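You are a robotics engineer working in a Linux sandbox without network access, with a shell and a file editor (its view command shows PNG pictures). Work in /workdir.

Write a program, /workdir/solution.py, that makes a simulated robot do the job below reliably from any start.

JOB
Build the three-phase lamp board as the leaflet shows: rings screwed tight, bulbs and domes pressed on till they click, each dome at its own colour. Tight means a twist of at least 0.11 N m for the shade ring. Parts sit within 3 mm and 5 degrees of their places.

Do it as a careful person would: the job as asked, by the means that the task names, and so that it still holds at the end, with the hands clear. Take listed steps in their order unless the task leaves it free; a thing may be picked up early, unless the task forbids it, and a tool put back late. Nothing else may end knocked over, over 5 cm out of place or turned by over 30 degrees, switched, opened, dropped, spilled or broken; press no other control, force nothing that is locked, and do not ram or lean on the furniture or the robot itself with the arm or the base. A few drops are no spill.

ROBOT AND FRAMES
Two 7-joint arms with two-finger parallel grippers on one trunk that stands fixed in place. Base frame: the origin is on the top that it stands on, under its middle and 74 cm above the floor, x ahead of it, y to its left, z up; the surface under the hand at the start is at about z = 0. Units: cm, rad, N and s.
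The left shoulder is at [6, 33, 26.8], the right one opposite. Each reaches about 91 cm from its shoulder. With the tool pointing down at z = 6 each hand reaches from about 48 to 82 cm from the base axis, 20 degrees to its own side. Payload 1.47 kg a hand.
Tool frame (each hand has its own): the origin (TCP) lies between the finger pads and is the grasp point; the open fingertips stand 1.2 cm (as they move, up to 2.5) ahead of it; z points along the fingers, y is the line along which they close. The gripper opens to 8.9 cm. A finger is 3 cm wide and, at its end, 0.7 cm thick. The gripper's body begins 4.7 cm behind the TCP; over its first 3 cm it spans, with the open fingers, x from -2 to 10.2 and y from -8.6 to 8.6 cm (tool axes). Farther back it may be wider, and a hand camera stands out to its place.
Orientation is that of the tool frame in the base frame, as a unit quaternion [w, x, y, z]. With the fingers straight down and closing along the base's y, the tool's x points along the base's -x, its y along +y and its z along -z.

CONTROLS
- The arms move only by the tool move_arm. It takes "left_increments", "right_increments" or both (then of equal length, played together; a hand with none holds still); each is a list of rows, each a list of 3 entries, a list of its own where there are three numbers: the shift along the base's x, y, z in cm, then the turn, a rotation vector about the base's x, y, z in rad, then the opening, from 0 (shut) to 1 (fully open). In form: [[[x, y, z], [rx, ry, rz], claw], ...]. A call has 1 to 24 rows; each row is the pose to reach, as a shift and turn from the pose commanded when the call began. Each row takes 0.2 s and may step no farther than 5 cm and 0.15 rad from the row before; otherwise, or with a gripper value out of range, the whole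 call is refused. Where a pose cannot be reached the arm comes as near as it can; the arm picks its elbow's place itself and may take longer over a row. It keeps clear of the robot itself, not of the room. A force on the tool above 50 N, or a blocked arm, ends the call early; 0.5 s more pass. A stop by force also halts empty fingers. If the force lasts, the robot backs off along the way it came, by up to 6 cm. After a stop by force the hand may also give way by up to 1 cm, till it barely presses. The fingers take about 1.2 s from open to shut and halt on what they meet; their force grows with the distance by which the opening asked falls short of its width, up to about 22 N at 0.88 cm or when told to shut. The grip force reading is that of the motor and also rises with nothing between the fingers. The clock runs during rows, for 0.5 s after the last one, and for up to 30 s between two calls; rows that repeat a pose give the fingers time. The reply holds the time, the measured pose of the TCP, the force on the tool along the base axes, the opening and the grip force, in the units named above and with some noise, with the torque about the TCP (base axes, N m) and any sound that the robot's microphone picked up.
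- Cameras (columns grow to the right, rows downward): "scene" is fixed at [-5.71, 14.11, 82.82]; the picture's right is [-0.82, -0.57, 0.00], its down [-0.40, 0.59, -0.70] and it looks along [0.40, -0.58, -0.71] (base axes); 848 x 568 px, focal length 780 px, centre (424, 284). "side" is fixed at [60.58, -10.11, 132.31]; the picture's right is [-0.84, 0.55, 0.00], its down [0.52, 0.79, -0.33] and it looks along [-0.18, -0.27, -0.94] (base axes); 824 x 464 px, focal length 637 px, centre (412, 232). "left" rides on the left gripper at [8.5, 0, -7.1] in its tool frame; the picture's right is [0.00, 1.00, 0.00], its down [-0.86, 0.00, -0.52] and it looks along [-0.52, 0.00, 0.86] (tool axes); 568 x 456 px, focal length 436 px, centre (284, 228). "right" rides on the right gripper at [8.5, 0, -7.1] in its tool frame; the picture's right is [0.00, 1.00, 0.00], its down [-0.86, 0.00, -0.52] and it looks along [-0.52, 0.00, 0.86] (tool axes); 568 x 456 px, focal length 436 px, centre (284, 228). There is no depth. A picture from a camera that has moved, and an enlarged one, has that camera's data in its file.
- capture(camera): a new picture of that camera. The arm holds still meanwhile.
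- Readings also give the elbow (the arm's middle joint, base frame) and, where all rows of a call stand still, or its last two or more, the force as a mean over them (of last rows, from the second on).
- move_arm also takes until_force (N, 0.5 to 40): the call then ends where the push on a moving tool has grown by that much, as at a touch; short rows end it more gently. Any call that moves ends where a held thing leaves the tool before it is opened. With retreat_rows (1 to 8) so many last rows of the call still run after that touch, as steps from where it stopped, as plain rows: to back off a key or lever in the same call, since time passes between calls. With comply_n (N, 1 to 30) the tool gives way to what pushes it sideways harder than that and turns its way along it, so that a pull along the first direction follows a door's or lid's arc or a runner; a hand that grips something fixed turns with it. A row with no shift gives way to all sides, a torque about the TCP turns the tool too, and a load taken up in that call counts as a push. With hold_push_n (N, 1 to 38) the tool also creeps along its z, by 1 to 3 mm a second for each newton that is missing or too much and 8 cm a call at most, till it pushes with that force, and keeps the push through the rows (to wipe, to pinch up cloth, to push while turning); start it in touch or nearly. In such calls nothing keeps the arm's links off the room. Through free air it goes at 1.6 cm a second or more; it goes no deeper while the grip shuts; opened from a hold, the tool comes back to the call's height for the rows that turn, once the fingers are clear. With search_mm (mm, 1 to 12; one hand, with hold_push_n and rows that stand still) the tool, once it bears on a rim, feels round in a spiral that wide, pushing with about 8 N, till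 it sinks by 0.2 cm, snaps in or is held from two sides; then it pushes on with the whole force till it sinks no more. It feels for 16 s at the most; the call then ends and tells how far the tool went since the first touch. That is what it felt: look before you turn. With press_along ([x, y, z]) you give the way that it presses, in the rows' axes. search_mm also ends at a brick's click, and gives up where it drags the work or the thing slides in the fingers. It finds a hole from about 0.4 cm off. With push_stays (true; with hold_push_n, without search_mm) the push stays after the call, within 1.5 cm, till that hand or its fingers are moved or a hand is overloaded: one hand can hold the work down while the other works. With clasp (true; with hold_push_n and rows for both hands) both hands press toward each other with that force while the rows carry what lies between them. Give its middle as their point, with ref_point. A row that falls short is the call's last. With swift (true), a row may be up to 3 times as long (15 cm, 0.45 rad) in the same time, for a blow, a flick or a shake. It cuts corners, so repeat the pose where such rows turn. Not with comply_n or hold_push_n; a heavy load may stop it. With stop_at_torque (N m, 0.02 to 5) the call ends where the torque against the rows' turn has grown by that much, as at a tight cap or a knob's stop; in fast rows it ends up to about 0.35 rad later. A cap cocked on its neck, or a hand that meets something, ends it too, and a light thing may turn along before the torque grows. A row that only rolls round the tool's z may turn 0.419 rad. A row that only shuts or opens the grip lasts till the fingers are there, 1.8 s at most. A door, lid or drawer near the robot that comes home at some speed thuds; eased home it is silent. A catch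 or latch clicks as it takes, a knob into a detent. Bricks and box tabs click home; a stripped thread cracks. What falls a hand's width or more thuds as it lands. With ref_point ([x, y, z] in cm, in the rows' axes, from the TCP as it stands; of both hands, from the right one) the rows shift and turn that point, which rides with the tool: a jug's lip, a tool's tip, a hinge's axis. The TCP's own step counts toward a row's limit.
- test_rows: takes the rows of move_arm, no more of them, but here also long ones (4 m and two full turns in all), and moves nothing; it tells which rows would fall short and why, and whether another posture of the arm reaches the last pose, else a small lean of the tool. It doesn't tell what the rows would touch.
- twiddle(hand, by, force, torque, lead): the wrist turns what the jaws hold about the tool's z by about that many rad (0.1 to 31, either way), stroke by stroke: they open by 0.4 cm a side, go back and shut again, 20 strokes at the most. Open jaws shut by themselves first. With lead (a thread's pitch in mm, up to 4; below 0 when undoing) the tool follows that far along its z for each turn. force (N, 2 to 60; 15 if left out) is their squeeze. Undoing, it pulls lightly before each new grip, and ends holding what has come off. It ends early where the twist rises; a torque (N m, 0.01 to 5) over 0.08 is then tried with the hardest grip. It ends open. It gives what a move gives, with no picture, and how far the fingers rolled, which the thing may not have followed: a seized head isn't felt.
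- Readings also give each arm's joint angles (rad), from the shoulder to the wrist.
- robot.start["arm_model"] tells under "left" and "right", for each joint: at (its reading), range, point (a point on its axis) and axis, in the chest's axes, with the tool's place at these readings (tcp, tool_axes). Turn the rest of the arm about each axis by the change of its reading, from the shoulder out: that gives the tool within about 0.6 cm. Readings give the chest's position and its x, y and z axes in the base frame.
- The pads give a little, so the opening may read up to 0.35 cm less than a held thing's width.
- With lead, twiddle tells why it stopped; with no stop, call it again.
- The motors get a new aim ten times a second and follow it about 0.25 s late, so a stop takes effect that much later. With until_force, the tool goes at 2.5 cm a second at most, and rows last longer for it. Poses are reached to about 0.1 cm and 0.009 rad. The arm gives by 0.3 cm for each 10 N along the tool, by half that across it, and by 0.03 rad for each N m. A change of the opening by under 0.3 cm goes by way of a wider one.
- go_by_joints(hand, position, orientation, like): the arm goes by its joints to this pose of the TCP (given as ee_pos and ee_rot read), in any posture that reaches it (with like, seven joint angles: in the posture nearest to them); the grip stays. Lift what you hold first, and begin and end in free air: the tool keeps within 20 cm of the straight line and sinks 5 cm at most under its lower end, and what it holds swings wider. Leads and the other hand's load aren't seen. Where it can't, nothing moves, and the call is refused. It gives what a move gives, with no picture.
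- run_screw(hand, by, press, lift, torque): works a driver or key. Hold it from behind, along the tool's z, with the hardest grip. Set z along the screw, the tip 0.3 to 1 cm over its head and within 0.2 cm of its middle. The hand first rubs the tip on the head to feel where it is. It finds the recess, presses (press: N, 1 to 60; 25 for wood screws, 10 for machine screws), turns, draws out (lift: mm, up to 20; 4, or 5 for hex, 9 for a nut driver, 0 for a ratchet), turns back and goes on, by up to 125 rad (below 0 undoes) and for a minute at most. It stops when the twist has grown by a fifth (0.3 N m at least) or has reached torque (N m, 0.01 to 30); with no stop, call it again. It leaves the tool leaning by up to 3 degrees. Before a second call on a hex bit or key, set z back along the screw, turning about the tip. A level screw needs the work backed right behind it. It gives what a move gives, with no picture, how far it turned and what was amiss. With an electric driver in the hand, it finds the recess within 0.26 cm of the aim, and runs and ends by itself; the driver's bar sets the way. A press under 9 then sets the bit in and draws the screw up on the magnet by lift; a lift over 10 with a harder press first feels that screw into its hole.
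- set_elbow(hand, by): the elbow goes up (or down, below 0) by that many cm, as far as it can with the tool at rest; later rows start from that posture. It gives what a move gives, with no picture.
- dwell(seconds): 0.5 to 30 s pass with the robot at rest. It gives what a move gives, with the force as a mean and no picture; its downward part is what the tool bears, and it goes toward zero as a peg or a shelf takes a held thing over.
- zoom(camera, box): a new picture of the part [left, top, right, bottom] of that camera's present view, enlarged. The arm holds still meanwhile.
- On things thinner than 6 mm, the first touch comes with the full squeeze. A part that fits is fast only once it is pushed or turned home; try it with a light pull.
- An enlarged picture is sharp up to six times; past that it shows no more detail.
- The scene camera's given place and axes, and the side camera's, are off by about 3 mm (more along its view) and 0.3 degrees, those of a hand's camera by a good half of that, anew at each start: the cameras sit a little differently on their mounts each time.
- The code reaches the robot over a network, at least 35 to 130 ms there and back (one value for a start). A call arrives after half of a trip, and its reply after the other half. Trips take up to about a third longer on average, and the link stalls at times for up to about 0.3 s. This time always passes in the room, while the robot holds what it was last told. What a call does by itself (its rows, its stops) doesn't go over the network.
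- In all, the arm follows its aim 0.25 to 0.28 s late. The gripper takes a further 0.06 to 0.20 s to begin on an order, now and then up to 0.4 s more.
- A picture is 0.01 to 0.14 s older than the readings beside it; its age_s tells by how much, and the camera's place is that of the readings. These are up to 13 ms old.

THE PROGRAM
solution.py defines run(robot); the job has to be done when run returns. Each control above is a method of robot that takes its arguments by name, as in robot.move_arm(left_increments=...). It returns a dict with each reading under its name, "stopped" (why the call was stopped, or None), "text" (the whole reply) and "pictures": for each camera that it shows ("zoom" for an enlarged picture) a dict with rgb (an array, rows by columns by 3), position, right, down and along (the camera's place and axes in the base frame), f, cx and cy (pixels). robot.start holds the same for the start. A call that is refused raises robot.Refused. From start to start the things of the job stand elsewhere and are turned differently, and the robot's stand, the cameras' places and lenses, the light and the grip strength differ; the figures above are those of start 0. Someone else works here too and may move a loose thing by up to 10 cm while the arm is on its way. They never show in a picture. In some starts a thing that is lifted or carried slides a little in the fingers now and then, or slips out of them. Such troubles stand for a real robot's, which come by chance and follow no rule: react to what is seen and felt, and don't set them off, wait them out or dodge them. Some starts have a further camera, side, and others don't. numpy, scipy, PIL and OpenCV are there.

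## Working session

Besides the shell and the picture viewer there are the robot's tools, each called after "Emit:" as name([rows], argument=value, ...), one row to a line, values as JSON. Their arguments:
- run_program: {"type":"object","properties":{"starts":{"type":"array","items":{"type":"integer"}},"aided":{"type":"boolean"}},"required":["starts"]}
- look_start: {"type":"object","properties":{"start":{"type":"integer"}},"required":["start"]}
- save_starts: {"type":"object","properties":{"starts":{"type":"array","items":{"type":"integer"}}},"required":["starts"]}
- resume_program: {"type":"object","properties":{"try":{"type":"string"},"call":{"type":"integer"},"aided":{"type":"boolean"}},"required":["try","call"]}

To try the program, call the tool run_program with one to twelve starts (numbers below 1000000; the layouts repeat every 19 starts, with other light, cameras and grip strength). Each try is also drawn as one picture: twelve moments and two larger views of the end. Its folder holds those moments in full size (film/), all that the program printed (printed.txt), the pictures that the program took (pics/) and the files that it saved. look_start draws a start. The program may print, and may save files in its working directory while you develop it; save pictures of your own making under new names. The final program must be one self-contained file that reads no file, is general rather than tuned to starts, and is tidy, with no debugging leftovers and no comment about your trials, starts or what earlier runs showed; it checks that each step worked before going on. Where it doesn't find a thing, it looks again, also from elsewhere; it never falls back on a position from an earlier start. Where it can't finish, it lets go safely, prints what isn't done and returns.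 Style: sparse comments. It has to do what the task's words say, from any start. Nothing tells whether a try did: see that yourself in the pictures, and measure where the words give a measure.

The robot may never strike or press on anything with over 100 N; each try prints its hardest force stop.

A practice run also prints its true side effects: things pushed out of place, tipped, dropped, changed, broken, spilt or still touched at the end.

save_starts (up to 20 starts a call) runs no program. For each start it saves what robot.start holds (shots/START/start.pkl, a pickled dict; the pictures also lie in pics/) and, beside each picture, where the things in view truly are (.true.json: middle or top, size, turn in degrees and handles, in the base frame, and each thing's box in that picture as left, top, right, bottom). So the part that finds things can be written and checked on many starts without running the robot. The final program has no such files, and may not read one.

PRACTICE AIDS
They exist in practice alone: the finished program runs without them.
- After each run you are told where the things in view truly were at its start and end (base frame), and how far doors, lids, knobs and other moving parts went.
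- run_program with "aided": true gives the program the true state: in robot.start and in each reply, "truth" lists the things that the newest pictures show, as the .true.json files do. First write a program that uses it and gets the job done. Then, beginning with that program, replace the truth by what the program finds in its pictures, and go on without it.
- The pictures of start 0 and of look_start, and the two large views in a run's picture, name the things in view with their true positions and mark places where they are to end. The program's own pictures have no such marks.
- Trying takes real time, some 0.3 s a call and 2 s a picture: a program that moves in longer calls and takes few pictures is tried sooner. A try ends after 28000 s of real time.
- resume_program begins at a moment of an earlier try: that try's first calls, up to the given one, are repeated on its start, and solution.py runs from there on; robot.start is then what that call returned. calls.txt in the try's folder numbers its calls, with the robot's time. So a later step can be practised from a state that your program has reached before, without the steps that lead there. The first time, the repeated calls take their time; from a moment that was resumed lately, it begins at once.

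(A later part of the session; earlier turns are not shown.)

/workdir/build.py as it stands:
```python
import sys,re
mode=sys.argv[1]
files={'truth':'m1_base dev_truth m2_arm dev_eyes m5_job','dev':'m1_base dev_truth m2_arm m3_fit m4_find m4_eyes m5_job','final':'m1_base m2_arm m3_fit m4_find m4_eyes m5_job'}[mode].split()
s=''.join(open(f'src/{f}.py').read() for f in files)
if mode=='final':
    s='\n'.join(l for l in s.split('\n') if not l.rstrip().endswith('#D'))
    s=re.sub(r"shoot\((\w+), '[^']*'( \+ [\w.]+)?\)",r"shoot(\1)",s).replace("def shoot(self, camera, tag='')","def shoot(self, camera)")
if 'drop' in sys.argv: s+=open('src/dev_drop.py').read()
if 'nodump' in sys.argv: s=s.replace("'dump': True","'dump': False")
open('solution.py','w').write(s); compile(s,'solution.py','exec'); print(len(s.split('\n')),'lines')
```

```bash
cd /workdir && cat src/m3_fit.py; cat src/dev_truth.py src/dev_drop.py; cat ed.py
```

```text
# ---------------------------------------------------------------- shapes and their fit to pictures

def disc(radius, z, x=0.0, count=32):
    angles = headings(count)
    return np.c_[x + radius * np.cos(angles), radius * np.sin(angles), np.full(count, z)]


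def lathe(profile, x=0.0, count=32):
    return np.vstack([disc(radius, z, x, count) for radius, z in profile])


def block(xs, ys, zs):
    return np.array([(x, y, z) for x in xs for y in ys for z in zs], float)


def rod(radius, first, last):
    """A round bar along x."""
    ring = np.roll(disc(radius, 0, count=16), 1, 1)
    return np.vstack([ring + first, ring + last])


@dataclass(eq=False)
class Edge:
    """The outline of a convex piece. Tone: lighter (1) or darker (-1) inside than outside."""
    points: np.ndarray
    tone: int = 0
    weight: float = 1.0
    window: tuple = None


def bore(radius, low, high, x=0.0, tone=0):
    """A hole that is looked through: each rim counts where the other one lets it be seen."""
    return [Edge(disc(radius, z, x), tone, window=(x, far, radius)) for z, far in ((low, high), (high, low))]


def faces(points):
    return np.unique(ConvexHull(points).equations.round(5), axis=0)


LABEL_Y = -3.9
GLASS = [(0.72, 1.4), (1.05, 2.2), (1.05, 3.95), (0.52, 4.65)]
DOME = [(1.7, 0), (1.7, 4.5), (1.57, 4.9), (1.3, 5.25), (0.9, 5.55), (0.3, 5.72)]
EDGES = {
    'board': [Edge(block((-11.5, 11.5), (-4.8, 4.8), [BOARD_TOP]))]
    + [Edge(block((x - 1.7, x + 1.7), (LABEL_Y - 0.65, LABEL_Y + 0.65), [BOARD_TOP + 0.03])) for x in HOLDERS]
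    + [Edge(disc(0.75, HOLDER_TOP, x), -1, 1.5) for x in HOLDERS]
    + [Edge(disc(1.22, HOLDER_TOP, x)) for x in HOLDERS]
    + [Edge(disc(0.31, BOARD_TOP, x), -1) for x in (-BOW_SPAN, BOW_SPAN)],
    'plate': [Edge(block((-11.2, 11.2), (-2.8, 2.8), (0, 0.4)))]
    + [edge for x in HOLDERS for edge in bore(1.45, 0, 0.4, x)]
    + [edge for x in (-BOW_SPAN, BOW_SPAN) for edge in bore(0.45, 0, 0.4, x)],
    'ring': [Edge(disc(1.97, 1.2)), Edge(disc(1.47, 1.2))],
    'held ring': [Edge(lathe([(1.97, 0), (1.97, 1.2)]), -1)] + bore(1.47, 0, 1.2, tone=1),
    'bulb': [Edge(lathe(GLASS), 1), Edge(disc(1.05, 3.95), 1, 0.5)],
    'shaded bulb': [Edge(lathe(GLASS)), Edge(lathe([(0.7, 0), (0.7, 1.6)]))],
    'dome': [Edge(lathe(DOME))],
    'stand': [Edge(block((-11.5, 11.5), (-2.5, 2.5), (0, 3.6)))],
    'bow': [Edge(rod(0.7, (-4.5, 0, BOW_BAR), (4.5, 0, BOW_BAR)), -1), Edge(rod(0.3, (-8.8, 0, BOW_BAR), (8.8, 0, BOW_BAR)))]
    + [Edge(lathe([(0.3, 0), (0.3, 10.6)], x, 16)) for x in (-BOW_SPAN, BOW_SPAN)],
}
# What hides other things, as convex pieces.
BULK = {kind: [faces(piece) for piece in pieces] for kind, pieces in {
    'board': [block((-11.4, 11.4), (-4.7, 4.7), (0, 3.9))] + [lathe([(1.45, 4), (1.15, 6.85)], x, 12) for x in HOLDERS],
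    'plate': [block((-11.25, 11.25), (y, 2.85 * np.sign(y)), (0, 0.4)) for y in (-1, 1)]
    + [block(xs, (-1, 1), (0, 0.4)) for xs in ((-11.25, -7), (-5, -1), (1, 5), (7, 11.25))],
    'ring': [lathe([(2.1, 0), (2.1, 1.2)], 0, 12)],
    'bulb': [lathe([(0.8, 0), (1.15, 2.0), (1.15, 4.0), (0.5, 4.75)], 0, 12)],
    'dome': [lathe([(1.8, 0), (1.8, 4.6), (0.8, 5.8)], 0, 12)],
    'stand': [block((-11.4, 11.4), (-2.4, 2.4), (0, 3.5))],
    'bow': [rod(0.8, (-4.6, 0, BOW_BAR), (4.6, 0, BOW_BAR)), rod(0.4, (-10, 0, BOW_BAR), (10, 0, BOW_BAR))]
    + [lathe([(0.4, 0), (0.4, BOW_BAR)], x, 8) for x in (-BOW_SPAN, BOW_SPAN)],
}.items()}
# What a part hides of itself.
CORE = {'board': BULK['board'], 'bulb': [faces(lathe(GLASS, 0, 12) * [0.93, 0.93, 1])],
        'bow': [faces(rod(0.62, (-4.3, 0, BOW_BAR), (4.3, 0, BOW_BAR)))]}


def finger_pieces(width):
    half, tip = width / 2, fingertip(width)
    pieces = [np.vstack([block((-1.6, 1.6), (half - 0.1, half + 0.9), [tip + 0.1]),
                         block((-1.6, 1.6), (half - 0.1, half + 1.6), (tip - 1.4, tip - 8))]),
              block((-2.1, 2.1), (half + 0.2, half + 3.6), (tip - 3.4, tip - 8))]
    return [piece * [1, side, 1] for piece in pieces for side in (1, -1)]


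def behind(eye, points, pieces):
    """Which points a convex piece hides from the eye."""
    hidden = np.zeros(len(points), bool)
    for planes in pieces:
        near, far = planes[:, :3] @ eye + planes[:, 3], points @ planes[:, :3].T + planes[:, 3]
        with np.errstate(divide='ignore', invalid='ignore'):
            crossing = near / (near - far)
        enter = np.where(far < near, crossing, 0).max(1)
        leave = np.where(far >= near, crossing, 1).min(1)
        hidden |= np.maximum(enter, 0) < np.minimum(leave, 1)
    return hidden


class Picture:
    """A picture with its camera. `mount` is the camera's error: a shift and a turn in its own axes."""

    def __init__(self, data, mount=None):
        self.rgb = np.asarray(data['rgb'])
        self.size = np.array(self.rgb.shape[1::-1])
        self.f, self.centre = data['f'], np.array([data['cx'], data['cy']]) - 0.5
        axes = Rotation.from_matrix(np.transpose([data['right'], data['down'], data['along']])).as_matrix()
        self.given = np.array(data['position'], float), axes
        self.mount = np.zeros(6) if mount is None else mount
        self.smooth = cv2.GaussianBlur(self.rgb.astype(np.float32), (0, 0), 0.7)
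        self.covers = []
        self.blind = np.zeros(self.rgb.shape[:2], np.uint8)
        logs = np.log(cv2.GaussianBlur(self.smooth, (0, 0), 0.7) + 8)
        self.hues = logs[..., [1, 0, 2]] - logs[..., [1]] * np.float32([0, 1, 1])

    def blind_to(self, balls):
        """Leave out the parts of the picture that show these balls."""
        (pos, rot), centres, radii = self.pose(), balls[:, :3], balls[:, 3]
        u, v = np.meshgrid(*[np.arange(3.5, size + 4, 8) for size in self.size])
        rays = unit(np.dstack([u - self.centre[0], v - self.centre[1], np.full(u.shape, self.f)])) @ rot.T
        reach = norm(centres - pos)
        hit = (rays @ (centres - pos).T > np.sqrt(np.maximum(reach ** 2 - radii ** 2, 0)))[..., reach > radii].any(-1)
        self.blind = np.kron(hit, np.ones((8, 8), np.uint8))

    def pose(self):
        pos, rot = self.given
        return pos + rot @ self.mount[:3], rot @ turn(self.mount[3:])

    def project(self, points):
        pos, rot = self.pose()
        local = (points - pos) @ rot
        return self.centre + self.f * local[..., :2] / np.maximum(local[..., 2:], 0.5)

    def sample(self, layer, pixels):
        pixels = np.asarray(pixels, np.float32)
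        return cv2.remap(layer, pixels[..., 0], pixels[..., 1], cv2.INTER_LINEAR, borderMode=cv2.BORDER_REPLICATE)

    def sees(self, points, things=()):
        pos, rot = self.pose()
        pixels = self.project(points)
        seen = ((pixels > 3) & (pixels < self.size - 4)).all(-1) & ((points - pos) @ rot[:, 2] > 2)
        seen[seen] = self.blind[tuple(pixels[seen].astype(int).T[::-1])] == 0
        for place, pieces in self.covers + [(thing, BULK[thing.kind]) for thing in things]:
            seen[seen] = ~behind(place.local(pos), place.local(points[seen]), pieces)
        return seen

    def pull(self, points, normals):
        """How a point's picture moves along its normal as the point moves."""
        pos, rot = self.pose()
        local = (points - pos) @ rot
        slant = (normals * local[:, :2]).sum(1) / local[:, 2]
        return np.c_[normals, -slant] @ rot.T * (self.f / local[:, 2:])


SOFT, FAINT = 1.0, 0.025


class Outline:
    """Points along the visible edges of a thing in a picture."""

    def __init__(self, picture, thing, others=(), step=3.0):
        self.picture, self.thing = picture, thing
        eye = thing.local(picture.pose()[0])
        model = thing.kind
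        if model == 'bulb' and (thing.held or norm(eye) < 21 or not thing.upright()):
            model = 'shaded bulb'
        if model == 'ring' and thing.held:
            model = 'held ring'
        rows = []
        for edge in EDGES[model]:
            local, normals = self.trace(edge.points, step)
            keep = np.ones(len(local), bool)
            if edge.window:
                x, z, radius = edge.window
                crossing = eye + (local - eye) * (z - eye[2]) / (local[:, 2:] - eye[2])
                keep = np.hypot(crossing[:, 0] - x, crossing[:, 1]) < radius
            rows.append(np.c_[local, normals, np.tile([edge.tone, edge.weight], (len(local), 1))][keep])
        self.all = len(rows := np.vstack(rows))
        rows = rows[~behind(eye, rows[:, :3], CORE.get(thing.kind, []))]
        rows = rows[picture.sees(thing.at(rows[:, :3]), [other for other in others if other is not thing])]
        self.local, self.normals, self.tone, self.weight = rows[:, :3], rows[:, 3:5], rows[:, 5], rows[:, 6]

    def trace(self, corners, step):
        pos, rot = self.picture.pose()
        depth = (self.thing.at(corners) - pos) @ rot[:, 2]
        if depth.min() < 1:
            return np.zeros((0, 3)), np.zeros((0, 2))
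        pixels = self.picture.project(self.thing.at(corners))
        first = cv2.convexHull(pixels.astype(np.float32), returnPoints=False)[:, 0]
        last = np.roll(first, -1)
        sides = pixels[last] - pixels[first]
        ends = np.cumsum(norm(sides))
        marks = np.arange(min(step, ends[-1]) / 2, ends[-1], step)
        k = np.searchsorted(ends, marks)
        share = 1 - (ends[k] - marks) / norm(sides)[k]
        share = share * depth[first[k]] / (share * depth[first[k]] + (1 - share) * depth[last[k]])
        local = corners[first[k]] + share[:, None] * (corners[last[k]] - corners[first[k]])
        return local, unit(sides[k] @ [[0, -1], [1, 0]])

    def contrast(self, slope, level):
        """Edge strength from the colours' slope along the outward normal; none if the tone is wrong."""
        light = slope.mean(-1)
        strength = np.sqrt(light ** 2 + 3 * slope.var(-1)) / (level + 25)
        return np.where(light * self.tone[:, None] > 0, 0, strength)

    def offsets(self, reach):
        """How far along its normal each point's edge lies, and how sure that is (0 to 1)."""
        along = np.arange(-int(reach) - 7, int(reach) + 8.0)
        pixels = self.picture.project(self.thing.at(self.local))[:, None] + along[:, None] * self.normals[:, None]
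        sideways = (self.normals @ [[0, 1], [-1, 0]])[:, None]
        profile = sum(self.picture.sample(self.picture.smooth, pixels + shift * sideways) for shift in (-1, 0, 1)) / 3
        level = ndimage.uniform_filter1d(profile.mean(-1), 9, axis=1)[:, 1:-1]
        slope = (profile[:, 2:] - profile[:, :-2]) / 2
        strength = self.contrast(slope - SOFT * ndimage.gaussian_filter1d(slope, 3.5, axis=1), level)
        raw = strength * (level + 25)
        left, middle, right = raw[:, :-2], raw[:, 1:-1], raw[:, 2:]
        place = along[2:-2] + 0.5 * (right - left) / np.maximum(2 * middle - left - right, 1e-6)
        sure = np.clip(strength[:, 1:-1] / FAINT, 0, 1) ** 2 * ((middle > left) & (middle >= right))
        sure *= np.abs(along[2:-2]) <= reach + 1
        merit = np.sqrt(strength[:, 1:-1]) * sure * np.exp(-0.5 * (along[2:-2] / (0.6 * reach)) ** 2)
        best = np.arange(len(merit)), merit.argmax(1)
        return np.where(sure[best] > 0, place[best], 0), sure[best]

    def offsets_to(self, guide):
        gone = self.picture.project(guide.at(self.local)) - self.picture.project(self.thing.at(self.local))
        return (gone * self.normals).sum(1), np.ones(len(gone))

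    def agreement(self, shifts):
        """For each set of shifts of the points, the sum of the edge strengths that they come to lie on."""
        picture = self.picture
        blurred = cv2.GaussianBlur(picture.smooth, (0, 0), 1.0)
        soft = cv2.GaussianBlur(picture.smooth, (0, 0), 3.5)
        pixels = picture.project(self.thing.at(self.local)[:, None] + shifts)
        inner, outer = (picture.sample(blurred - SOFT * soft, pixels + side * self.normals[:, None]) for side in (-1.2, 1.2))
        strength = self.contrast((outer - inner) / 2.4, picture.sample(soft, pixels).mean(-1))
        return self.weight @ np.tanh(strength / FAINT)


@dataclass
class Match:
    """Share of the visible outline that lies on edges, share visible at best, and doubt along each freedom."""
    share: float
    visible: float
    doubt: np.ndarray


def on_table(shift, spin=0.0):
    """Freedoms (shift and turn, each as large as its likely error) of a thing that stands."""
    return np.diag([shift, shift, 0, 0, 0, spin])[[0, 1, 5] if spin else [0, 1]]


def displace(thing, motion, pivot):
    thing.pos = pivot + motion[:3] + turn(motion[3:]) @ (thing.pos - pivot)
    thing.rot = turn(motion[3:]) @ thing.rot


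def search(thing, pictures, freedoms, others=(), pivot=None):
    """Move the thing to where, on a grid over its freedoms, its outline best meets edges."""
    pivot = thing.middle() if pivot is None else pivot
    outlines = [Outline(picture, thing, others, 4.0) for picture in pictures]
    total = sum(len(outline.local) for outline in outlines)
    outlines = [Outline(picture, thing, others, max(4.0, total / 50)) for picture in pictures]
    outlines = [outline for outline in outlines if len(outline.local)]
    if not outlines:
        return
    motions, spans = [], []
    for outline in outlines:
        points = thing.at(outline.local)
        motions.append(freedoms[:, :3] + np.cross(freedoms[:, 3:], (points - pivot)[:, None]))
        spans.append(np.abs(np.einsum('nkj,nj->nk', motions[-1], outline.picture.pull(points, outline.normals))))
    counts = np.ceil(np.percentile(np.vstack(spans), 90, axis=0) / 2.2).astype(int).clip(0, 24)
    while np.prod(2 * counts + 1) > 9000:
        counts[counts.argmax()] -= 1
    grid = np.stack(np.meshgrid(*[np.arange(-n, n + 1) / max(n, 1) for n in counts]), -1).reshape(-1, len(counts))
    merit = sum(outline.agreement(grid @ motion) for outline, motion in zip(outlines, motions))
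    displace(thing, grid[np.argmax(merit * (1 - 0.06 * (grid ** 2).sum(1)))] @ freedoms, pivot)


MOUNT_DOUBT = np.array([0.2, 0.2, 0.3, 0.004, 0.004, 0.004])


def fit(thing, pictures, freedoms, others=(), pivot=None, mount=None, reaches=(3, 2, 2), guides=None):
    """Least squares on the edges. With `mount`, the error of the pictures' camera is found as well."""
    pivot = np.array(thing.middle() if pivot is None else pivot)
    count = len(freedoms)
    gone = np.r_[np.zeros(count), [] if mount is None else mount / MOUNT_DOUBT]
    for reach in reaches:
        outlines = [Outline(picture, thing, others) for picture in pictures]
        outlines = [outline for outline in outlines if len(outline.local)]
        if not outlines:
            return Match(0.0, 0.0, np.ones(count))
        rows = []
        for outline in outlines:
            points = thing.at(outline.local)
            pull = outline.picture.pull(points, outline.normals)
            jac = np.c_[pull, np.cross(points - pivot, pull)] @ freedoms.T
            if mount is not None:
                pos, rot = outline.picture.pose()
                jac = np.c_[jac, -np.c_[pull @ rot, np.cross(points - pos, pull) @ rot] * MOUNT_DOUBT]
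            found = outline.offsets(reach) if guides is None else outline.offsets_to(guides[outline.picture])
            rows.append(np.c_[(*found, outline.weight, jac)])
        rows = np.vstack(rows)
        offset, sure, weight, jac = rows[:, 0], rows[:, 1], rows[:, 2], rows[:, 3:]
        step = np.zeros(len(gone))
        for scale in np.linspace(0.6, 0.25, 5) * reach:
            trust = 0.3 * sure * weight / (1 + ((offset - jac @ step) / scale) ** 2) ** 2
            information = jac.T @ (jac * trust[:, None]) + np.eye(len(gone))
            step = np.linalg.solve(information, jac.T @ (trust * offset) - gone)
        gone += step
        displace(thing, step[:count] @ freedoms, pivot)
        pivot += step[:count] @ freedoms[:, :3]
        if mount is not None:
            mount += step[count:] * MOUNT_DOUBT
    on_edge = sure * (np.abs(offset - jac @ step) < 1.5)
    visible = max(len(outline.local) / outline.all for outline in outlines)
    return Match(on_edge.mean(), visible, np.sqrt(np.diag(np.linalg.inv(information)))[:count])


import pickle, time
np.set_printoptions(precision=2, suppress=True, linewidth=170)
KIND = {'lamp board': 'board', 'front plate': 'plate', 'shade ring': 'ring', 'push-in bulb': 'bulb', 'guard bow': 'bow',
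        'guard stand': 'stand', 'red lamp dome': 'dome', 'blue lamp dome': 'dome', 'yellow lamp dome': 'dome'}
DEV = {'n': 0, 'calls': 0, 'dump': True, 'truth': [], 'time': 0, 'log': None}


def log(*words):
    if DEV['log'] is None:
        DEV['log'] = open('log.txt', 'w')
    print(f'[{DEV["calls"]} {DEV["time"]:.0f}s]', *words, file=DEV['log'], flush=True)


def trace(body, control, arguments, reply):
    DEV['calls'] += 1
    extra = {k: v for k, v in reply.items() if v and not k.startswith(
        ('left_', 'right_', 'chest', 'time', 'text', 'pictures', 'truth', 'stops so far', 'stopped in row')) and 'joints allow' not in k}
    if 'stopped' in extra and ('as much as was asked' in extra['stopped'] or 'amount asked' in extra['stopped']):
        del extra['stopped']
    if 'time' in reply:
        DEV['time'] = reply['time']
    if extra:
        log('      ', control, extra)
    if reply.get('truth'):
        DEV['truth'] = reply['truth']


def dump(body, picture, camera, tag):
    DEV['n'] += 1
    if DEV['dump']:
        record = dict(picture, png=cv2.imencode('.jpg', picture['rgb'], [cv2.IMWRITE_JPEG_QUALITY, 97, cv2.IMWRITE_JPEG_SAMPLING_FACTOR, cv2.IMWRITE_JPEG_SAMPLING_FACTOR_444])[1], rgb=None, camera=camera, tag=tag, truth=DEV['truth'],
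                      hands={h: (body.pos(h), body.rot(h), body.width(h), body.joints(h)) for h in HANDS},
                      things=[(t.kind, t.pos, t.rot, t.colour, t.held) for t in body.room.things + [p for p in body.part.values() if p]],
                      mounts=DEV.get('mounts'), call=DEV['calls'])
        pickle.dump(record, open(f'd{DEV["n"]:03d}_{tag}.pkl', 'wb'))


def as_thing(t):
    return Thing(KIND[t['name']], np.array([*t['centre'][:2], t['centre'][2] - t['size'][2] / 2 if t['tilt'] < 20 else 0]),
                 rz(np.radians(t['yaw'])), t['name'].split()[0] if 'dome' in t['name'] else '')


def versus(thing):
    mid = thing.at([0, 0, HEIGHT.get(thing.kind, {'board': 7, 'stand': 3.6}.get(thing.kind)) / 2])
    near = sorted([t for t in DEV['truth'] if KIND.get(t['name']) == thing.kind], key=lambda t: norm(t['centre'] - mid))
    text = f'{thing.colour}{thing.kind} {thing.pos} yaw {np.degrees(heading_of(thing.rot)):.1f} tilt {np.degrees(np.arccos(min(1, thing.rot[2, 2]))):.1f}'
    if near:
        t = near[0]
        error = mid - t['centre']
        text += f' | err {error} yaw {t["yaw"]} tilt {t["tilt"]}' + (' BIGERR' if norm(error) > 0.3 else '')
    return text


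def feel(body, hand, words):
    log(f'    {words} F={body.state[hand + "_wrist_force"]} Mz={body.twist(hand)} w={body.width(hand)} z={body.pos(hand)[2]}')




_pick = Job.pick
_dropped = set()


def _dropping_pick(self, thing, seat):
    _pick(self, thing, seat)
    key = (thing.kind, tuple(self.board.local(seat.pos).round()))
    if key not in _dropped:
        _dropped.add(key)
        body, hand = self.body, self.hand
        body.move(hand, body.pos(hand), turn(0.12 * unit(np.r_[body.random.normal(size=2), 0])) @ body.rot(hand))
        body.set_width(hand, 6)
        body.set_width(hand, 0)
        raise Lost('test drop')


def _build(self):
    steps = [(self.fit, kind, place) for kind in ('bulb', 'dome') for place in HOLDERS]
    if self.attempt(self.eyes.explore):
        for step in steps:
            print(step[1:], self.attempt(*step))
    self.attempt(self.leave)


Job.pick, Job.build = _dropping_pick, _build
def sub(f,a,b):
    s=open(f).read(); assert s.count(a)==1,(f,a,s.count(a)); open(f,'w').write(s.replace(a,b))
B='src/m1_base.py'; A='src/m2_arm.py'; E='src/m4_eyes.py'; F='src/m4_find.py'; T='src/m3_fit.py'; J='src/m5_job.py'
```

```bash
cd /workdir && python3 build.py final && grep -n -E "log\(|DEV|versus|feel\(|dump\(|trace\(" solution.py | head; ls runs | tail -6; for s in 5 9; do echo == $s; grep -n -E "STEP|TROUBLE|grasp|NoWay|refused|posture|MISSING|test_rows" runs/036_start$s/log.txt | cut -c1-210 | tail -32; done
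```

```text
1933 lines
690:        logs = np.log(cv2.GaussianBlur(self.smooth, (0, 0), 0.7) + 8)
748:            local, normals = self.trace(edge.points, step)
760:    def trace(self, corners, step):
035_start119
035_start120
036_start0
036_start2
036_start5
036_start9
== 5
205:[435 697s] STEP fit ('dome', -6.0)
206:[435 697s]   grasp dome [42.8  14.12  1.7 ] right 3.4 [-1.49  0.    4.08] 4.8 [0. 0. 1.] [ 1.14  1.04 -0.01  0.73 -0.41  1.77 -0.83]
223:[470 764s] STEP fit ('dome', 0.0)
224:[470 764s]   grasp dome [52.99 17.19  0.  ] left 3.4 [0.   0.   4.45] 4.8 [0. 0. 1.] [ 0.32  0.14  0.    2.03  0.    0.98 -0.2 ]
225:[472 767s]    posture right [ 0.65 -0.04  0.1   1.97 -0.41  1.79  2.05] [ 0.96 -0.04 -0.2   1.97 -0.42  1.79  2.05] [ 1.19  0.2  -0.04  2.15 -0.7   1.57  2.55] [-0.43 -0.5   0.4   1.6   0.17  2.23  1.04]
230:[492 796s] TROUBLE test drop
242:[514 827s] STEP fit ('dome', 0.0)
243:[514 827s]   grasp dome [52.21 15.49  0.  ] left 3.4 [0.   0.   4.45] 4.8 [0. 0. 1.] [0.36 0.13 0.   2.03 0.   0.97 0.1 ]
246:[528 850s]   grasp dome [52.2  15.52  0.  ] left 3.6 [0.   0.   4.45] 4.8 [0. 0. 1.] [0.36 0.13 0.   2.03 0.   0.97 0.1 ]
249:[532 853s]   grasp dome [45.05 19.11  0.  ] left 3.6 [0.   0.   4.45] 4.8 [0. 0. 1.] [ 0.34 -0.12  0.    2.33  0.    0.93  0.08]
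266:[564 895s] STEP fit ('dome', 6.0)
267:[564 895s]   grasp dome [31.7  11.95  0.  ] left 3.5 [0.   0.   4.45] 4.8 [0. 0. 1.] [ 0.69 -0.41 -0.    2.59  0.    0.96 -0.1 ]
272:[580 918s] TROUBLE test drop
282:[601 947s] STEP fit ('dome', 6.0)
283:[601 947s]   grasp dome [29.74  7.38  1.7 ] right 2.3 [1.39 0.   4.31] 4.8 [0.3  0.01 1.  ] [ 0.68  0.78 -0.    1.25  0.47  1.8  -2.55]
287:[607 959s]   grasp dome [34.87  7.66  1.7 ] right 2.3 [-1.49  0.    4.08] 4.8 [0. 0. 1.] [ 1.11  0.02  0.07  2.36 -0.87  0.7  -1.34]
304:[644 1009s] STEP leave ()
305:[644 1009s] TROUBLE the right arm cannot get out of the way
306:[644 1009s] STEP leave ()
307:[644 1009s] TROUBLE the right arm cannot get out of the way
308:[644 1009s] STEP leave ()
309:[644 1009s] TROUBLE the right arm cannot get out of the way
310:[644 1009s] STEP leave ()
311:[644 1009s] TROUBLE the right arm cannot get out of the way
312:[644 1009s] STEP leave ()
313:[644 1009s] TROUBLE the right arm cannot get out of the way
314:[644 1009s] STEP leave ()
315:[644 1009s] TROUBLE the right arm cannot get out of the way
316:[644 1009s] STEP leave ()
317:[644 1009s] TROUBLE the right arm cannot get out of the way
318:[644 1009s] STEP leave ()
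319:[644 1009s] TROUBLE the right arm cannot get out of the way
== 9
193:[200 299s] TROUBLE no free way there
194:[200 299s] TROUBLE no free way there
195:[200 299s] STEP fit ('dome', 0.0)
196:[200 299s] TROUBLE no free way there
197:[200 299s] STEP fit ('dome', 6.0)
198:[200 299s] TROUBLE no free way there
199:[200 299s] STEP fit ('dome', 6.0)
200:[200 299s] TROUBLE no free way there
201:[200 299s] STEP fit ('dome', 6.0)
202:[200 299s] TROUBLE no free way there
203:[200 299s] TROUBLE no free way there
204:[200 299s] STEP fit ('dome', 6.0)
205:[200 299s] TROUBLE no free way there
206:[200 299s] STEP fit ('dome', 6.0)
207:[200 299s] TROUBLE no free way there
208:[200 299s] TROUBLE no free way there
209:[200 299s] STEP fit ('dome', 6.0)
210:[200 299s] TROUBLE no free way there
211:[200 299s] STEP leave ()
212:[200 299s] TROUBLE no free way there
213:[200 299s] STEP leave ()
214:[200 299s] TROUBLE no free way there
215:[200 299s] STEP leave ()
216:[200 299s] TROUBLE no free way there
217:[200 299s] TROUBLE no free way there
218:[200 299s] STEP leave ()
219:[200 299s] TROUBLE no free way there
220:[200 299s] STEP leave ()
221:[200 299s] TROUBLE no free way there
222:[200 299s] TROUBLE no free way there
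223:[200 299s] STEP leave ()
224:[200 299s] TROUBLE no free way there
```

Emit:
run_program(starts=[200,201,202,203])

```text
start 200: the program ran to its end; ended at 1406 s after 963 calls; force stops 0; side effects: none; picture: runs/037_start200/film.png
truly, at the start (base frame, cm): lamp board middle [35.7, -18.7, 3.5], turned -98.0 degrees; front plate middle [23.7, -18.8, 1.4], turned -94.0 degrees; guard bow middle [25.9, -38.1, 6.6], turned -16.0 degrees; shade ring middle [22.2, 0.9, 0.6], turned -81.0 degrees; push-in bulb middle [49.5, -11.3, 2.3], turned -74.0 degrees; red lamp dome middle [25.2, 11.3, 2.9], turned 150.0 degrees; shade ring middle [31.0, -2.9, 0.6], turned -91.0 degrees; push-in bulb middle [50.1, -19.3, 2.3], turned -7.0 degrees; yellow lamp dome middle [45.7, 8.5, 2.9], turned 55.0 degrees; shade ring middle [46.4, -3.2, 0.6], turned 148.0 degrees; push-in bulb middle [49.4, -25.4, 2.3], turned -66.0 degrees; blue lamp dome middle [29.5, 5.3, 2.9], turned 18.0 degrees; lamp board leaflet middle [62.9, -18.8, 13.3], turned -91.0 degrees; fuse holder middle [35.5, 17.0, 0.9], turned -87.0 degrees; bulb block middle [46.5, -19.5, 0.7], turned -90.0 degrees; fan regulator middle [45.0, 24.3, 2.0], turned -90.0 degrees
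truly, at the end (base frame, cm): lamp board middle [35.9, -19.3, 3.5], turned -97.0 degrees; front plate middle [36.0, -19.3, 4.2], turned -97.0 degrees; guard bow middle [22.6, -34.4, 2.5], turned 4.0 degrees; shade ring middle [35.2, -25.2, 5.0], turned -171.0 degrees; push-in bulb middle [36.7, -13.3, 8.0], turned -66.0 degrees; red lamp dome middle [36.7, -13.3, 8.6], turned 113.0 degrees; shade ring middle [36.7, -13.3, 5.0], turned -125.0 degrees; push-in bulb middle [35.9, -19.3, 8.0], turned 2.0 degrees; yellow lamp dome middle [35.9, -19.3, 8.6], turned 18.0 degrees; shade ring middle [35.9, -19.3, 5.0], turned 144.0 degrees; push-in bulb middle [35.2, -25.2, 8.0], turned -29.0 degrees; blue lamp dome middle [35.2, -25.2, 8.6], turned -21.0 degrees; stock carton middle [10.0, -67.0, 44.0], turned -180.0 degrees
Trouble: stopped (right hand): the held thing left the tool; the commanded pose is now the measured one
Trouble: the next bow is not in sight
Trouble: the next bow is not in sight
Trouble: the next bow is not in sight
Trouble: the next bow is not in sight
Trouble: the next bow is not in sight
Trouble: the next bow is not in sight
Trouble: the next bow is not in sight
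Not done: fit the bow at +0 cm along the board

start 201: the program ran to its end; ended at 883 s after 620 calls; force stops 0; side effects: none; picture: runs/037_start201/film.png
truly, at the start (base frame, cm): lamp board middle [31.4, -19.5, 3.5], turned -90.0 degrees; front plate middle [20.6, -15.5, 1.4], turned -95.0 degrees; guard bow middle [30.9, -38.1, 6.6], turned -2.0 degrees; shade ring middle [18.1, 1.6, 0.6], turned -165.0 degrees; push-in bulb middle [29.4, -4.8, 2.3], turned -156.0 degrees; red lamp dome middle [26.5, 6.1, 2.9], turned 120.0 degrees; shade ring middle [36.4, 1.4, 0.6], turned -163.0 degrees; push-in bulb middle [42.8, -17.7, 2.7], turned -92.0 degrees; yellow lamp dome middle [48.2, 11.2, 2.9], turned 82.0 degrees; shade ring middle [42.9, -2.3, 0.6], turned -10.0 degrees; push-in bulb middle [41.0, -28.8, 2.3], turned 8.0 degrees; blue lamp dome middle [9.2, -1.0, 2.9], turned 41.0 degrees; lamp board leaflet middle [57.2, -15.0, 13.3], turned -90.0 degrees; bulb block middle [42.8, -17.7, 0.7], turned -92.0 degrees; guard stand middle [30.9, -38.1, 1.8], turned -2.0 degrees; plate rest middle [20.6, -15.5, 0.6], turned -95.0 degrees
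truly, at the end (base frame, cm): lamp board middle [31.7, -19.9, 3.5], turned -90.0 degrees; front plate middle [31.8, -19.9, 4.2], turned -90.0 degrees; guard bow middle [31.8, -19.9, 7.7], turned -90.0 degrees; shade ring middle [31.7, -25.9, 5.0], turned -177.0 degrees; push-in bulb middle [31.8, -13.9, 8.0], turned -155.0 degrees; red lamp dome middle [31.8, -13.9, 8.6], turned 90.0 degrees; shade ring middle [31.8, -13.9, 5.0], turned 172.0 degrees; push-in bulb middle [31.7, -19.9, 8.0], turned -108.0 degrees; yellow lamp dome middle [31.7, -19.9, 8.6], turned 96.0 degrees; shade ring middle [31.7, -19.9, 5.0], turned -36.0 degrees; push-in bulb middle [31.7, -25.9, 8.0], turned 24.0 degrees; blue lamp dome middle [31.7, -25.9, 8.6], turned 13.0 degrees
The lamp board is built.

start 202: the program ran to its end; ended at 882 s after 641 calls; force stops 0; side effects: none; picture: runs/037_start202/film.png
truly, at the start (base frame, cm): lamp board middle [34.6, -18.4, 3.5], turned -88.0 degrees; front plate middle [20.8, -16.8, 1.4], turned -105.0 degrees; guard bow middle [35.7, -37.5, 6.6], turned -7.0 degrees; shade ring middle [22.3, 2.9, 0.6], turned 116.0 degrees; push-in bulb middle [44.7, -5.4, 2.3], turned 64.0 degrees; red lamp dome middle [47.9, 2.7, 2.9], turned 81.0 degrees; shade ring middle [30.4, -0.6, 0.6], turned 87.0 degrees; push-in bulb middle [44.1, -27.7, 2.3], turned 111.0 degrees; yellow lamp dome middle [47.4, 12.7, 2.9], turned 136.0 degrees; shade ring middle [41.2, 0.1, 0.6], turned -90.0 degrees; push-in bulb middle [48.7, -29.6, 2.3], turned -29.0 degrees; blue lamp dome middle [32.1, 7.7, 2.9], turned 55.0 degrees; guard stand middle [35.7, -37.5, 1.8], turned -7.0 degrees; lamp board leaflet middle [63.0, -21.9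, 13.3], turned -92.0 degrees; bulb block middle [46.4, -20.9, 0.7], turned -85.0 degrees; fuse holder middle [35.5, 17.0, 0.9], turned -87.0 degrees
truly, at the end (base frame, cm): lamp board middle [35.2, -18.9, 3.5], turned -89.0 degrees; front plate middle [35.3, -18.9, 4.2], turned -89.0 degrees; guard bow middle [35.4, -18.9, 7.7], turned -89.0 degrees; shade ring middle [35.4, -24.9, 5.0], turned 89.0 degrees; push-in bulb middle [35.1, -12.9, 8.0], turned 51.0 degrees; red lamp dome middle [35.1, -12.9, 8.6], turned 69.0 degrees; shade ring middle [35.1, -12.9, 5.0], turned 63.0 degrees; push-in bulb middle [35.2, -18.9, 8.0], turned 128.0 degrees; yellow lamp dome middle [35.2, -18.9, 8.6], turned 123.0 degrees; shade ring middle [35.2, -18.9, 5.0], turned -116.0 degrees; push-in bulb middle [35.4, -24.9, 8.0], turned -28.0 degrees; blue lamp dome middle [35.4, -24.9, 8.6], turned 26.0 degrees
The lamp board is built.

start 203: the program ran to its end; ended at 961 s after 646 calls; force stops 0; side effects: none; picture: runs/037_start203/film.png
truly, at the start (base frame, cm): lamp board middle [31.7, -14.3, 3.5], turned -98.0 degrees; front plate middle [15.1, -16.0, 1.4], turned -125.0 degrees; guard bow middle [28.9, -33.7, 6.6], turned 6.0 degrees; shade ring middle [11.1, 2.6, 0.6], turned -28.0 degrees; push-in bulb middle [42.6, 0.2, 2.3], turned 100.0 degrees; red lamp dome middle [27.1, 10.0, 2.9], turned 92.0 degrees; shade ring middle [25.2, 4.0, 0.6], turned 94.0 degrees; push-in bulb middle [45.0, -12.4, 2.3], turned 5.0 degrees; yellow lamp dome middle [40.4, 11.2, 2.9], turned 13.0 degrees; shade ring middle [34.6, 2.9, 0.6], turned -17.0 degrees; push-in bulb middle [42.4, -25.2, 2.3], turned 83.0 degrees; blue lamp dome middle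 [10.7, 9.7, 2.9], turned 49.0 degrees; fuse holder middle [30.5, 22.0, 0.9], turned -87.0 degrees; bulb block middle [41.5, -14.5, 0.7], turned -90.0 degrees; lamp board leaflet middle [57.9, -14.2, 13.3], turned -90.0 degrees; fan regulator middle [40.0, 29.3, 2.0], turned -90.0 degrees
truly, at the end (base frame, cm): lamp board middle [32.2, -14.9, 3.5], turned -98.0 degrees; front plate middle [32.2, -15.0, 4.2], turned -98.0 degrees; guard bow middle [32.1, -14.9, 7.7], turned 82.0 degrees; shade ring middle [31.4, -20.9, 5.0], turned 40.0 degrees; push-in bulb middle [31.4, -20.9, 8.0], turned 79.0 degrees; red lamp dome middle [33.0, -9.0, 8.6], turned 85.0 degrees; shade ring middle [32.2, -14.9, 5.0], turned 74.0 degrees; push-in bulb middle [33.0, -9.0, 8.0], turned -4.0 degrees; yellow lamp dome middle [32.2, -14.9, 8.6], turned -10.0 degrees; shade ring middle [33.0, -9.0, 5.0], turned -35.0 degrees; push-in bulb middle [32.2, -14.9, 8.0], turned 76.0 degrees; blue lamp dome middle [31.4, -20.9, 8.6], turned -63.0 degrees; stock carton middle [5.0, -62.0, 44.0], turned -180.0 degrees
The lamp board is built.
```

View /workdir/runs/037_start200/film.png

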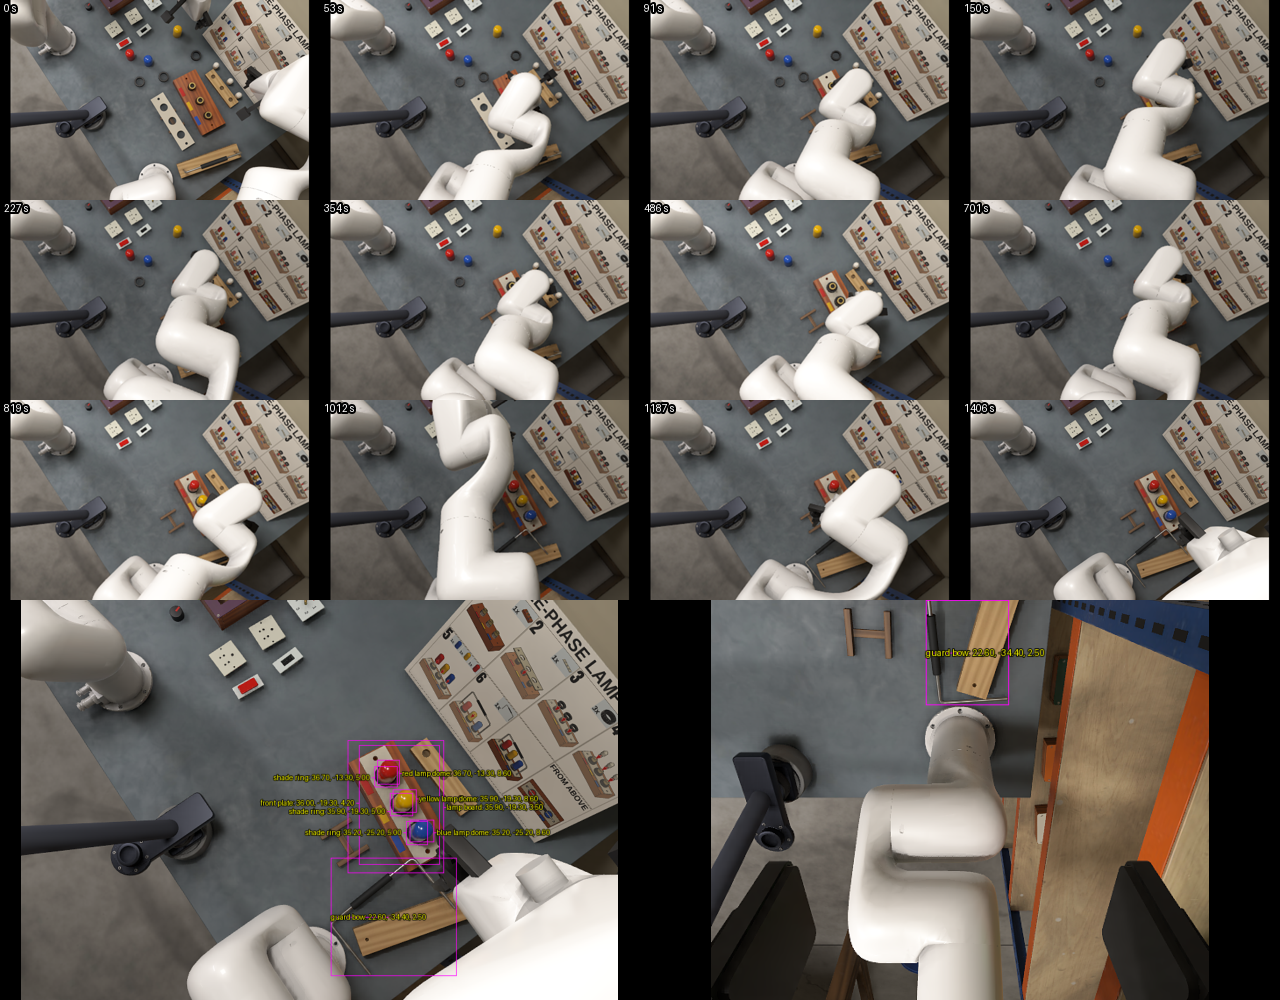

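```bash
cd /workdir && ls runs/037_start200 runs/037_start200/film; ls runs/037_start200/pics | wc -l; sed -n 595,640p runs/037_start200/calls.txt | cut -c1-220
```

```text
runs/037_start200:
calls.txt
film
film.png
pics
printed.txt
solution.py

runs/037_start200/film:
00_0s.png
01_53s.png
02_91s.png
03_150s.png
04_227s.png
05_354s.png
06_486s.png
07_701s.png
08_819s.png
09_1012s.png
10_1187s.png
11_1406s.png
336
595 893.7 s go_by_joints
596 895.0 s go_by_joints
597 896.4 s go_by_joints
598 897.5 s dwell
599 897.7 s capture
600 900.6 s go_by_joints
601 903.5 s go_by_joints
602 904.6 s dwell
603 904.7 s capture
604 907.5 s go_by_joints
605 910.1 s go_by_joints
606 911.3 s dwell
607 911.4 s capture
608 915.3 s go_by_joints
609 916.6 s go_by_joints
610 918.5 s go_by_joints
611 919.6 s go_by_joints
612 920.7 s dwell
613 920.9 s capture
614 922.4 s go_by_joints
615 923.5 s dwell
616 923.6 s capture
617 925.3 s go_by_joints
618 926.8 s go_by_joints
619 928.0 s dwell
620 928.1 s capture
621 930.0 s go_by_joints
622 931.2 s go_by_joints
623 932.3 s dwell
624 932.6 s capture
625 934.6 s go_by_joints
626 935.8 s go_by_joints
627 936.9 s dwell
628 937.0 s capture
629 939.7 s go_by_joints
630 941.1 s go_by_joints
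631 942.7 s go_by_joints
632 943.8 s dwell
633 943.9 s capture
634 947.4 s go_by_joints
635 950.7 s go_by_joints
636 951.9 s dwell
637 952.0 s capture
638 953.6 s go_by_joints
639 954.7 s dwell
640 954.9 s capture
```

```bash
cd /workdir && sed -n 572,594p runs/037_start200/calls.txt | cut -c1-120 | tr '\n' ';'; echo; ls -d runs/0[2-3]*_start* | wc -l; for f in runs/*/log.txt; do awk -v f=$f '/STEP/{step=$0} /TROUBLE.*(left the tool|slipped out)/{print f, step, "|", $1,$2, $NF}' $f; done | cut -c1-140; echo; grep -l "hold True" runs/0[2-3]*/log.txt | wc -l; for f in runs/03[0-5]*/log.txt; do awk -v f=$f '/STEP/{step=$4} /hold True/{ if (step !~ /bow/) print f, step}' $f; done | uniq
```

```text
572 862.4 s go_by_joints;573 863.8 s go_by_joints;574 864.9 s dwell;575 865.0 s capture;576 868.4 s go_by_joints;577 871.8 s go_by_joints;578 872.9 s dwell;579 873.0 s capture;580 874.7 s go_by_joints;581 875.8 s dwell;582 876.0 s capture;583 878.9 s go_by_joints;584 881.8 s go_by_joints;585 883.0 s dwell;586 883.1 s capture;587 884.8 s go_by_joints;588 886.5 s go_by_joints;589 887.6 s dwell;590 887.8 s capture;591 889.7 s go_by_joints;592 890.8 s go_by_joints;593 891.9 s dwell;594 892.1 s capture;
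84
runs/024_start3/log.txt [29 51s] STEP fit ('plate', 0.0) | [57 103s] one
runs/024_start3/log.txt [157 275s] STEP fit ('plate', 0.0) | [181 301s] one
runs/032_start48/log.txt [26 42s] STEP fit ('plate', 0.0) | [54 90s] one
runs/035_start117/log.txt [34 55s] STEP fit ('plate', 0.0) | [46 80s] one
runs/035_start117/log.txt [295 479s] STEP fit ('ring', 6.0) | [311 500s] one

56
runs/032_start11/log.txt fit
runs/032_start16/log.txt fit
runs/032_start17/log.txt fit
runs/032_start19/log.txt fit
runs/032_start22/log.txt fit
runs/032_start26/log.txt fit
runs/032_start31/log.txt fit
runs/032_start34/log.txt fit
runs/032_start48/log.txt fit
runs/032_start52/log.txt fit
runs/032_start75/log.txt fit
runs/034_start100/log.txt fit
runs/034_start101/log.txt fit
runs/034_start102/log.txt fit
runs/034_start103/log.txt fit
runs/034_start104/log.txt fit
runs/034_start105/log.txt fit
runs/034_start106/log.txt fit
runs/034_start107/log.txt fit
runs/034_start108/log.txt fit
runs/034_start109/log.txt fit
runs/034_start34/log.txt fit
runs/034_start55/log.txt fit
runs/035_start106/log.txt fit
runs/035_start110/log.txt fit
runs/035_start111/log.txt fit
runs/035_start112/log.txt fit
runs/035_start113/log.txt fit
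runs/035_start114/log.txt fit
runs/035_start115/log.txt fit
runs/035_start116/log.txt fit
runs/035_start117/log.txt fit
runs/035_start118/log.txt fit
runs/035_start119/log.txt fit
runs/035_start120/log.txt fit
```

```bash
cd /workdir && awk '{printf "%s:%s ", $1, substr($4,1,4)} NR%40==0{print ""}' runs/037_start200/calls.txt | sed -n 14,15p; for f in runs/03[0-5]*/log.txt; do awk -v f=$f '/STEP/{step=$5} /hold True/{ if (step !~ /bow/) print f, step}' $f; done | uniq; ls runs/037_start200/pics | grep png | sed -n 88,104p | tr '\n' ' '; cat runs/032_start48/log.txt | sed -n '/STEP fit (.plate/,/TROUBLE/p' | head -14 | cut -c1-230
```

```text
521:capt 522:move 523:move 524:move 525:move 526:move 527:move 528:move 529:move 530:move 531:move 532:move 533:move 534:move 535:move 536:dwel 537:capt 538:move 539:go_b 540:go_b 541:go_b 542:test 543:dwel 544:capt 545:move 546:dwel 547:capt 548:move 549:move 550:move 551:move 552:go_b 553:move 554:move 555:go_b 556:go_b 557:dwel 558:capt 559:go_b 560:go_b 
561:dwel 562:capt 563:go_b 564:go_b 565:dwel 566:capt 567:go_b 568:go_b 569:dwel 570:capt 571:go_b 572:go_b 573:go_b 574:dwel 575:capt 576:go_b 577:go_b 578:dwel 579:capt 580:go_b 581:dwel 582:capt 583:go_b 584:go_b 585:dwel 586:capt 587:go_b 588:go_b 589:dwel 590:capt 591:go_b 592:go_b 593:dwel 594:capt 595:go_b 596:go_b 597:go_b 598:dwel 599:capt 600:go_b 
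runs/032_start48/log.txt ('ring',
runs/034_start106/log.txt ('ring',
runs/035_start113/log.txt ('dome',
runs/035_start119/log.txt ('dome',
661_right.png 667_right.png 670_right.png 674_right.png 678_right.png 682_right.png 687_right.png 691_right.png 694_right.png 699_right.png 703_right.png 707_right.png 712_right.png 716_right.png 720_right.png 726_right.png 729_right.png [26 42s] STEP fit ('plate', 0.0)
[26 42s]   grasp plate [ 23.56 -18.73   1.2 ] left 2.8 [0.   0.   1.71] 7.2 [0. 0. 1.] [ 1.24  0.33  0.    1.85 -0.    0.96 -0.38]
[43 74s]   calibrated left 4 [-0.05  0.   -0.34] [-0.07 -0.08  0.03] 0.98 board [ 35.66 -18.64   0.  ] yaw -97.8 tilt 0.0 | err [-0.04  0.06 -0.  ] yaw -98.0 tilt 0
[46 78s]   refine [0.97 0.72 1.   0.03] plate [ 23.65 -18.67   1.2 ] yaw 86.6 tilt 0.0 | err [-0.05  0.13  0.  ] yaw -94.0 tilt 0
[48 80s]   confirm [0.99 0.6  1.   0.01] [ 0.01 -0.06  0.  ] plate [ 23.66 -18.73   1.2 ] yaw 86.6 tilt 0.0 | err [-0.04  0.07  0.  ] yaw -94.0 tilt 0
[48 80s]   height plate [ 23.66 -18.73   1.21] yaw 86.6 tilt 0.0 | err [-0.04  0.07  0.01] yaw -94.0 tilt 0
[52 86s]     grip [-0.01 -0.04  0.01] F=[-1.1, 0.1, 0.3] Mz=-0.01 w=5.6 z=2.92
[54 90s]        move_arm {'stopped': 'stopped in row 6 (left hand): the held thing left the tool; the commanded pose is now the measured one'}
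[54 90s] TROUBLE stopped in row 6 (left hand): the held thing left the tool; the commanded pose is now the measured one
[71 113s] STEP fit ('plate', 0.0)
[71 113s]   grasp plate [ 23.56 -18.56   1.2 ] left 3.4 [0.   0.   1.71] 7.2 [0. 0. 1.] [ 1.24  0.33  0.    1.85 -0.    0.96 -0.4 ]
[79 132s]   refine [0.98 0.71 1.   0.03] plate [ 23.83 -18.51   1.2 ] yaw 85.8 tilt 0.0 | err [0.03 0.09 0.  ] yaw -94.0 tilt 0
[82 136s]   confirm [0.99 0.6  1.   0.01] [ 0.   -0.02  0.  ] plate [ 23.83 -18.53   1.2 ] yaw 85.9 tilt 0.0 | err [0.03 0.07 0.  ] yaw -94.0 tilt 0
[82 136s]   height plate [ 23.83 -18.58   1.21] yaw 85.9 tilt 0.0 | err [0.03 0.02 0.01] yaw -94.0 tilt 0
```

```bash
cd /workdir && cat th.py | head -70; cat t25.py; grep -n -B8 -m1 "no free way" runs/036_start9/log.txt | cut -c1-220; ls runs/036_start9/*.pkl | tail -2; ls runs/036_start5/*.pkl | tail -1
```

```text
# replay of dumped pictures with the state they were taken in
from t13 import *
def job_for(run):
    i=int(run.rstrip('/').split('start')[1])%19
    r=Rb(); r.start=pickle.load(open(f'shots/{i}/start.pkl','rb')); return Job(r)
def replay(j,f,prime=True):
    d=load(f); setstate(j.body,d); DEV['truth']=d['truth']
    for c,m in (d['mounts'] or {}).items(): j.eyes.mounts[c]=m.copy()
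    if prime and d['camera'] not in j.eyes.greys:
        for g in sorted(glob.glob(os.path.dirname(f)+'/d*.pkl')):
            if g>=f or len(j.eyes.greys.get(d['camera'],[]))>=9: break
            e=pickle.load(open(g,'rb'))
            if e['camera']==d['camera']: e=load(g); setstate(j.body,e); j.eyes.develop(e['camera'],e)
        setstate(j.body,d)
    th=[Thing(k,p.copy(),r.copy(),c,h) for k,p,r,c,h in d['things']]
    for t in th[1:]: t.fitted=not t.held and t.pos[2]>1.4 and norm((t.pos-th[0].pos)[:2])<7
    j.room.things[:]=[t for t in th if not t.held]
    for h in HANDS: j.body.part[h]=j.body.hold[h]=j.body.load[h]=None
    for t in th:
        if t.held: j.body.attach(min(HANDS,key=lambda h:norm(j.body.pos(h)-t.pos)),t)
    p=j.eyes.develop(d['camera'],d); p.r=d
    return p
import tf
def log(*w): print(*w)
tf.log=log
from th import *
def prep(run,k=-1):
    j=job_for(run); f=sorted(glob.glob(run+'/d*.pkl'))[k]; replay(j,f)
    l=[x for x in open(run+'/log.txt') if '  room ' in x][-1].split('room ')[1].split(' ',2)
    j.room.right_edge,j.room.far_wall,j.room.leaflets=float(l[0]),float(l[1]),eval(l[2]); j.room.unknown=[]
    j.body.choose_rest(); j.eyes.bare=np.ones((len(XS),len(YS)),bool); j.eyes.calibrated=set(HANDS)
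    return j
if __name__=='__main__':
  for run,kind,place in (('runs/027_start11','dome',6.),('runs/027_start16','ring',6.)):
    j=prep(run); b=j.body
    thing=[t for t in j.room.all(kind) if not t.fitted][0]; seat=j.seat(kind,place); print(versus(thing))
    for opening,need in ((GRIP[kind][1],1),(GRIP[kind][0]+.7,.3)):
      for cost,pitch,offset,slant in grasp_styles(kind):
        hold=grasp(kind,pitch,offset,0); poses=spun(thing,hold)
        ways=[UP-slant*unit(rot[:,2]*[1,1,0]) for _,rot in poses]
        print(need,pitch,offset,slant,[(h,len(b.plans(h,poses,opening,CARRY*np.array(ways),skip=[thing],need=need)),len(j.seat_plans(h,seat,hold,need)[0])) for h in HANDS])
139-[176 268s]   refine [0.88 0.88 0.84 0.07] bulb [ 47.08 -14.82   1.05] yaw -1.0 tilt 90.0 | err [ 0.05  0.02 -0.65] yaw 108.0 tilt 116 BIGERR
140-[179 271s]   confirm [0.58 0.82 0.59 0.05] [ 0.04 -0.34  0.  ] bulb [ 47.12 -15.16   1.05] yaw -6.0 tilt 90.0 | err [ 0.11 -0.12 -0.65] yaw 108.0 tilt 116 BIGERR
141-[182 275s]     grip [ 0.1  -0.1  -0.05] F=[-0.1, 0.3, 0.4] Mz=-0.01 w=2.05 z=3.12
142-[190 285s]   board [0.81 0.17 1.   0.07] moved [ 0.07 -0.11  0.  ] board [ 34.58 -23.48   0.  ] yaw -87.5 tilt 0.0 | err [-0.02 -0.08 -0.  ] yaw -87.0 tilt 0
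143-[190 285s]   hold False 0.46 0.51 [-0.01  0.02 -0.07] [-0.   -0.    0.02] bulb [ 34.6  -23.38  13.22] yaw 138.0 tilt 0.1 | err [-0.41  0.32 -0.16] yaw 6.0 tilt 26 BIGERR
144-[195 292s]   side look [0.97 0.78] [ 0.06 -0.12  0.17  0.    0.   -0.  ] [-0.64 -0.54 -0.55]
145-[198 295s]   side look [0.92 0.72] [ 0.06 -0.05  0.15  0.    0.   -0.  ] [-0.42 -0.73 -0.54]
146-[200 299s]   hold True 0.73 0.55 [-0.04 -0.03 -1.32] [  0.1  -16.19   0.33] bulb [ 35.42 -24.18  13.66] yaw 138.1 tilt 16.2 | err [-0.05 -0.03  0.19] yaw 6.0 tilt 26
147:[200 299s] TROUBLE no free way there
runs/036_start9/d038_side.pkl
runs/036_start9/d039_side.pkl
runs/036_start5/d102_done_dome.pkl
```

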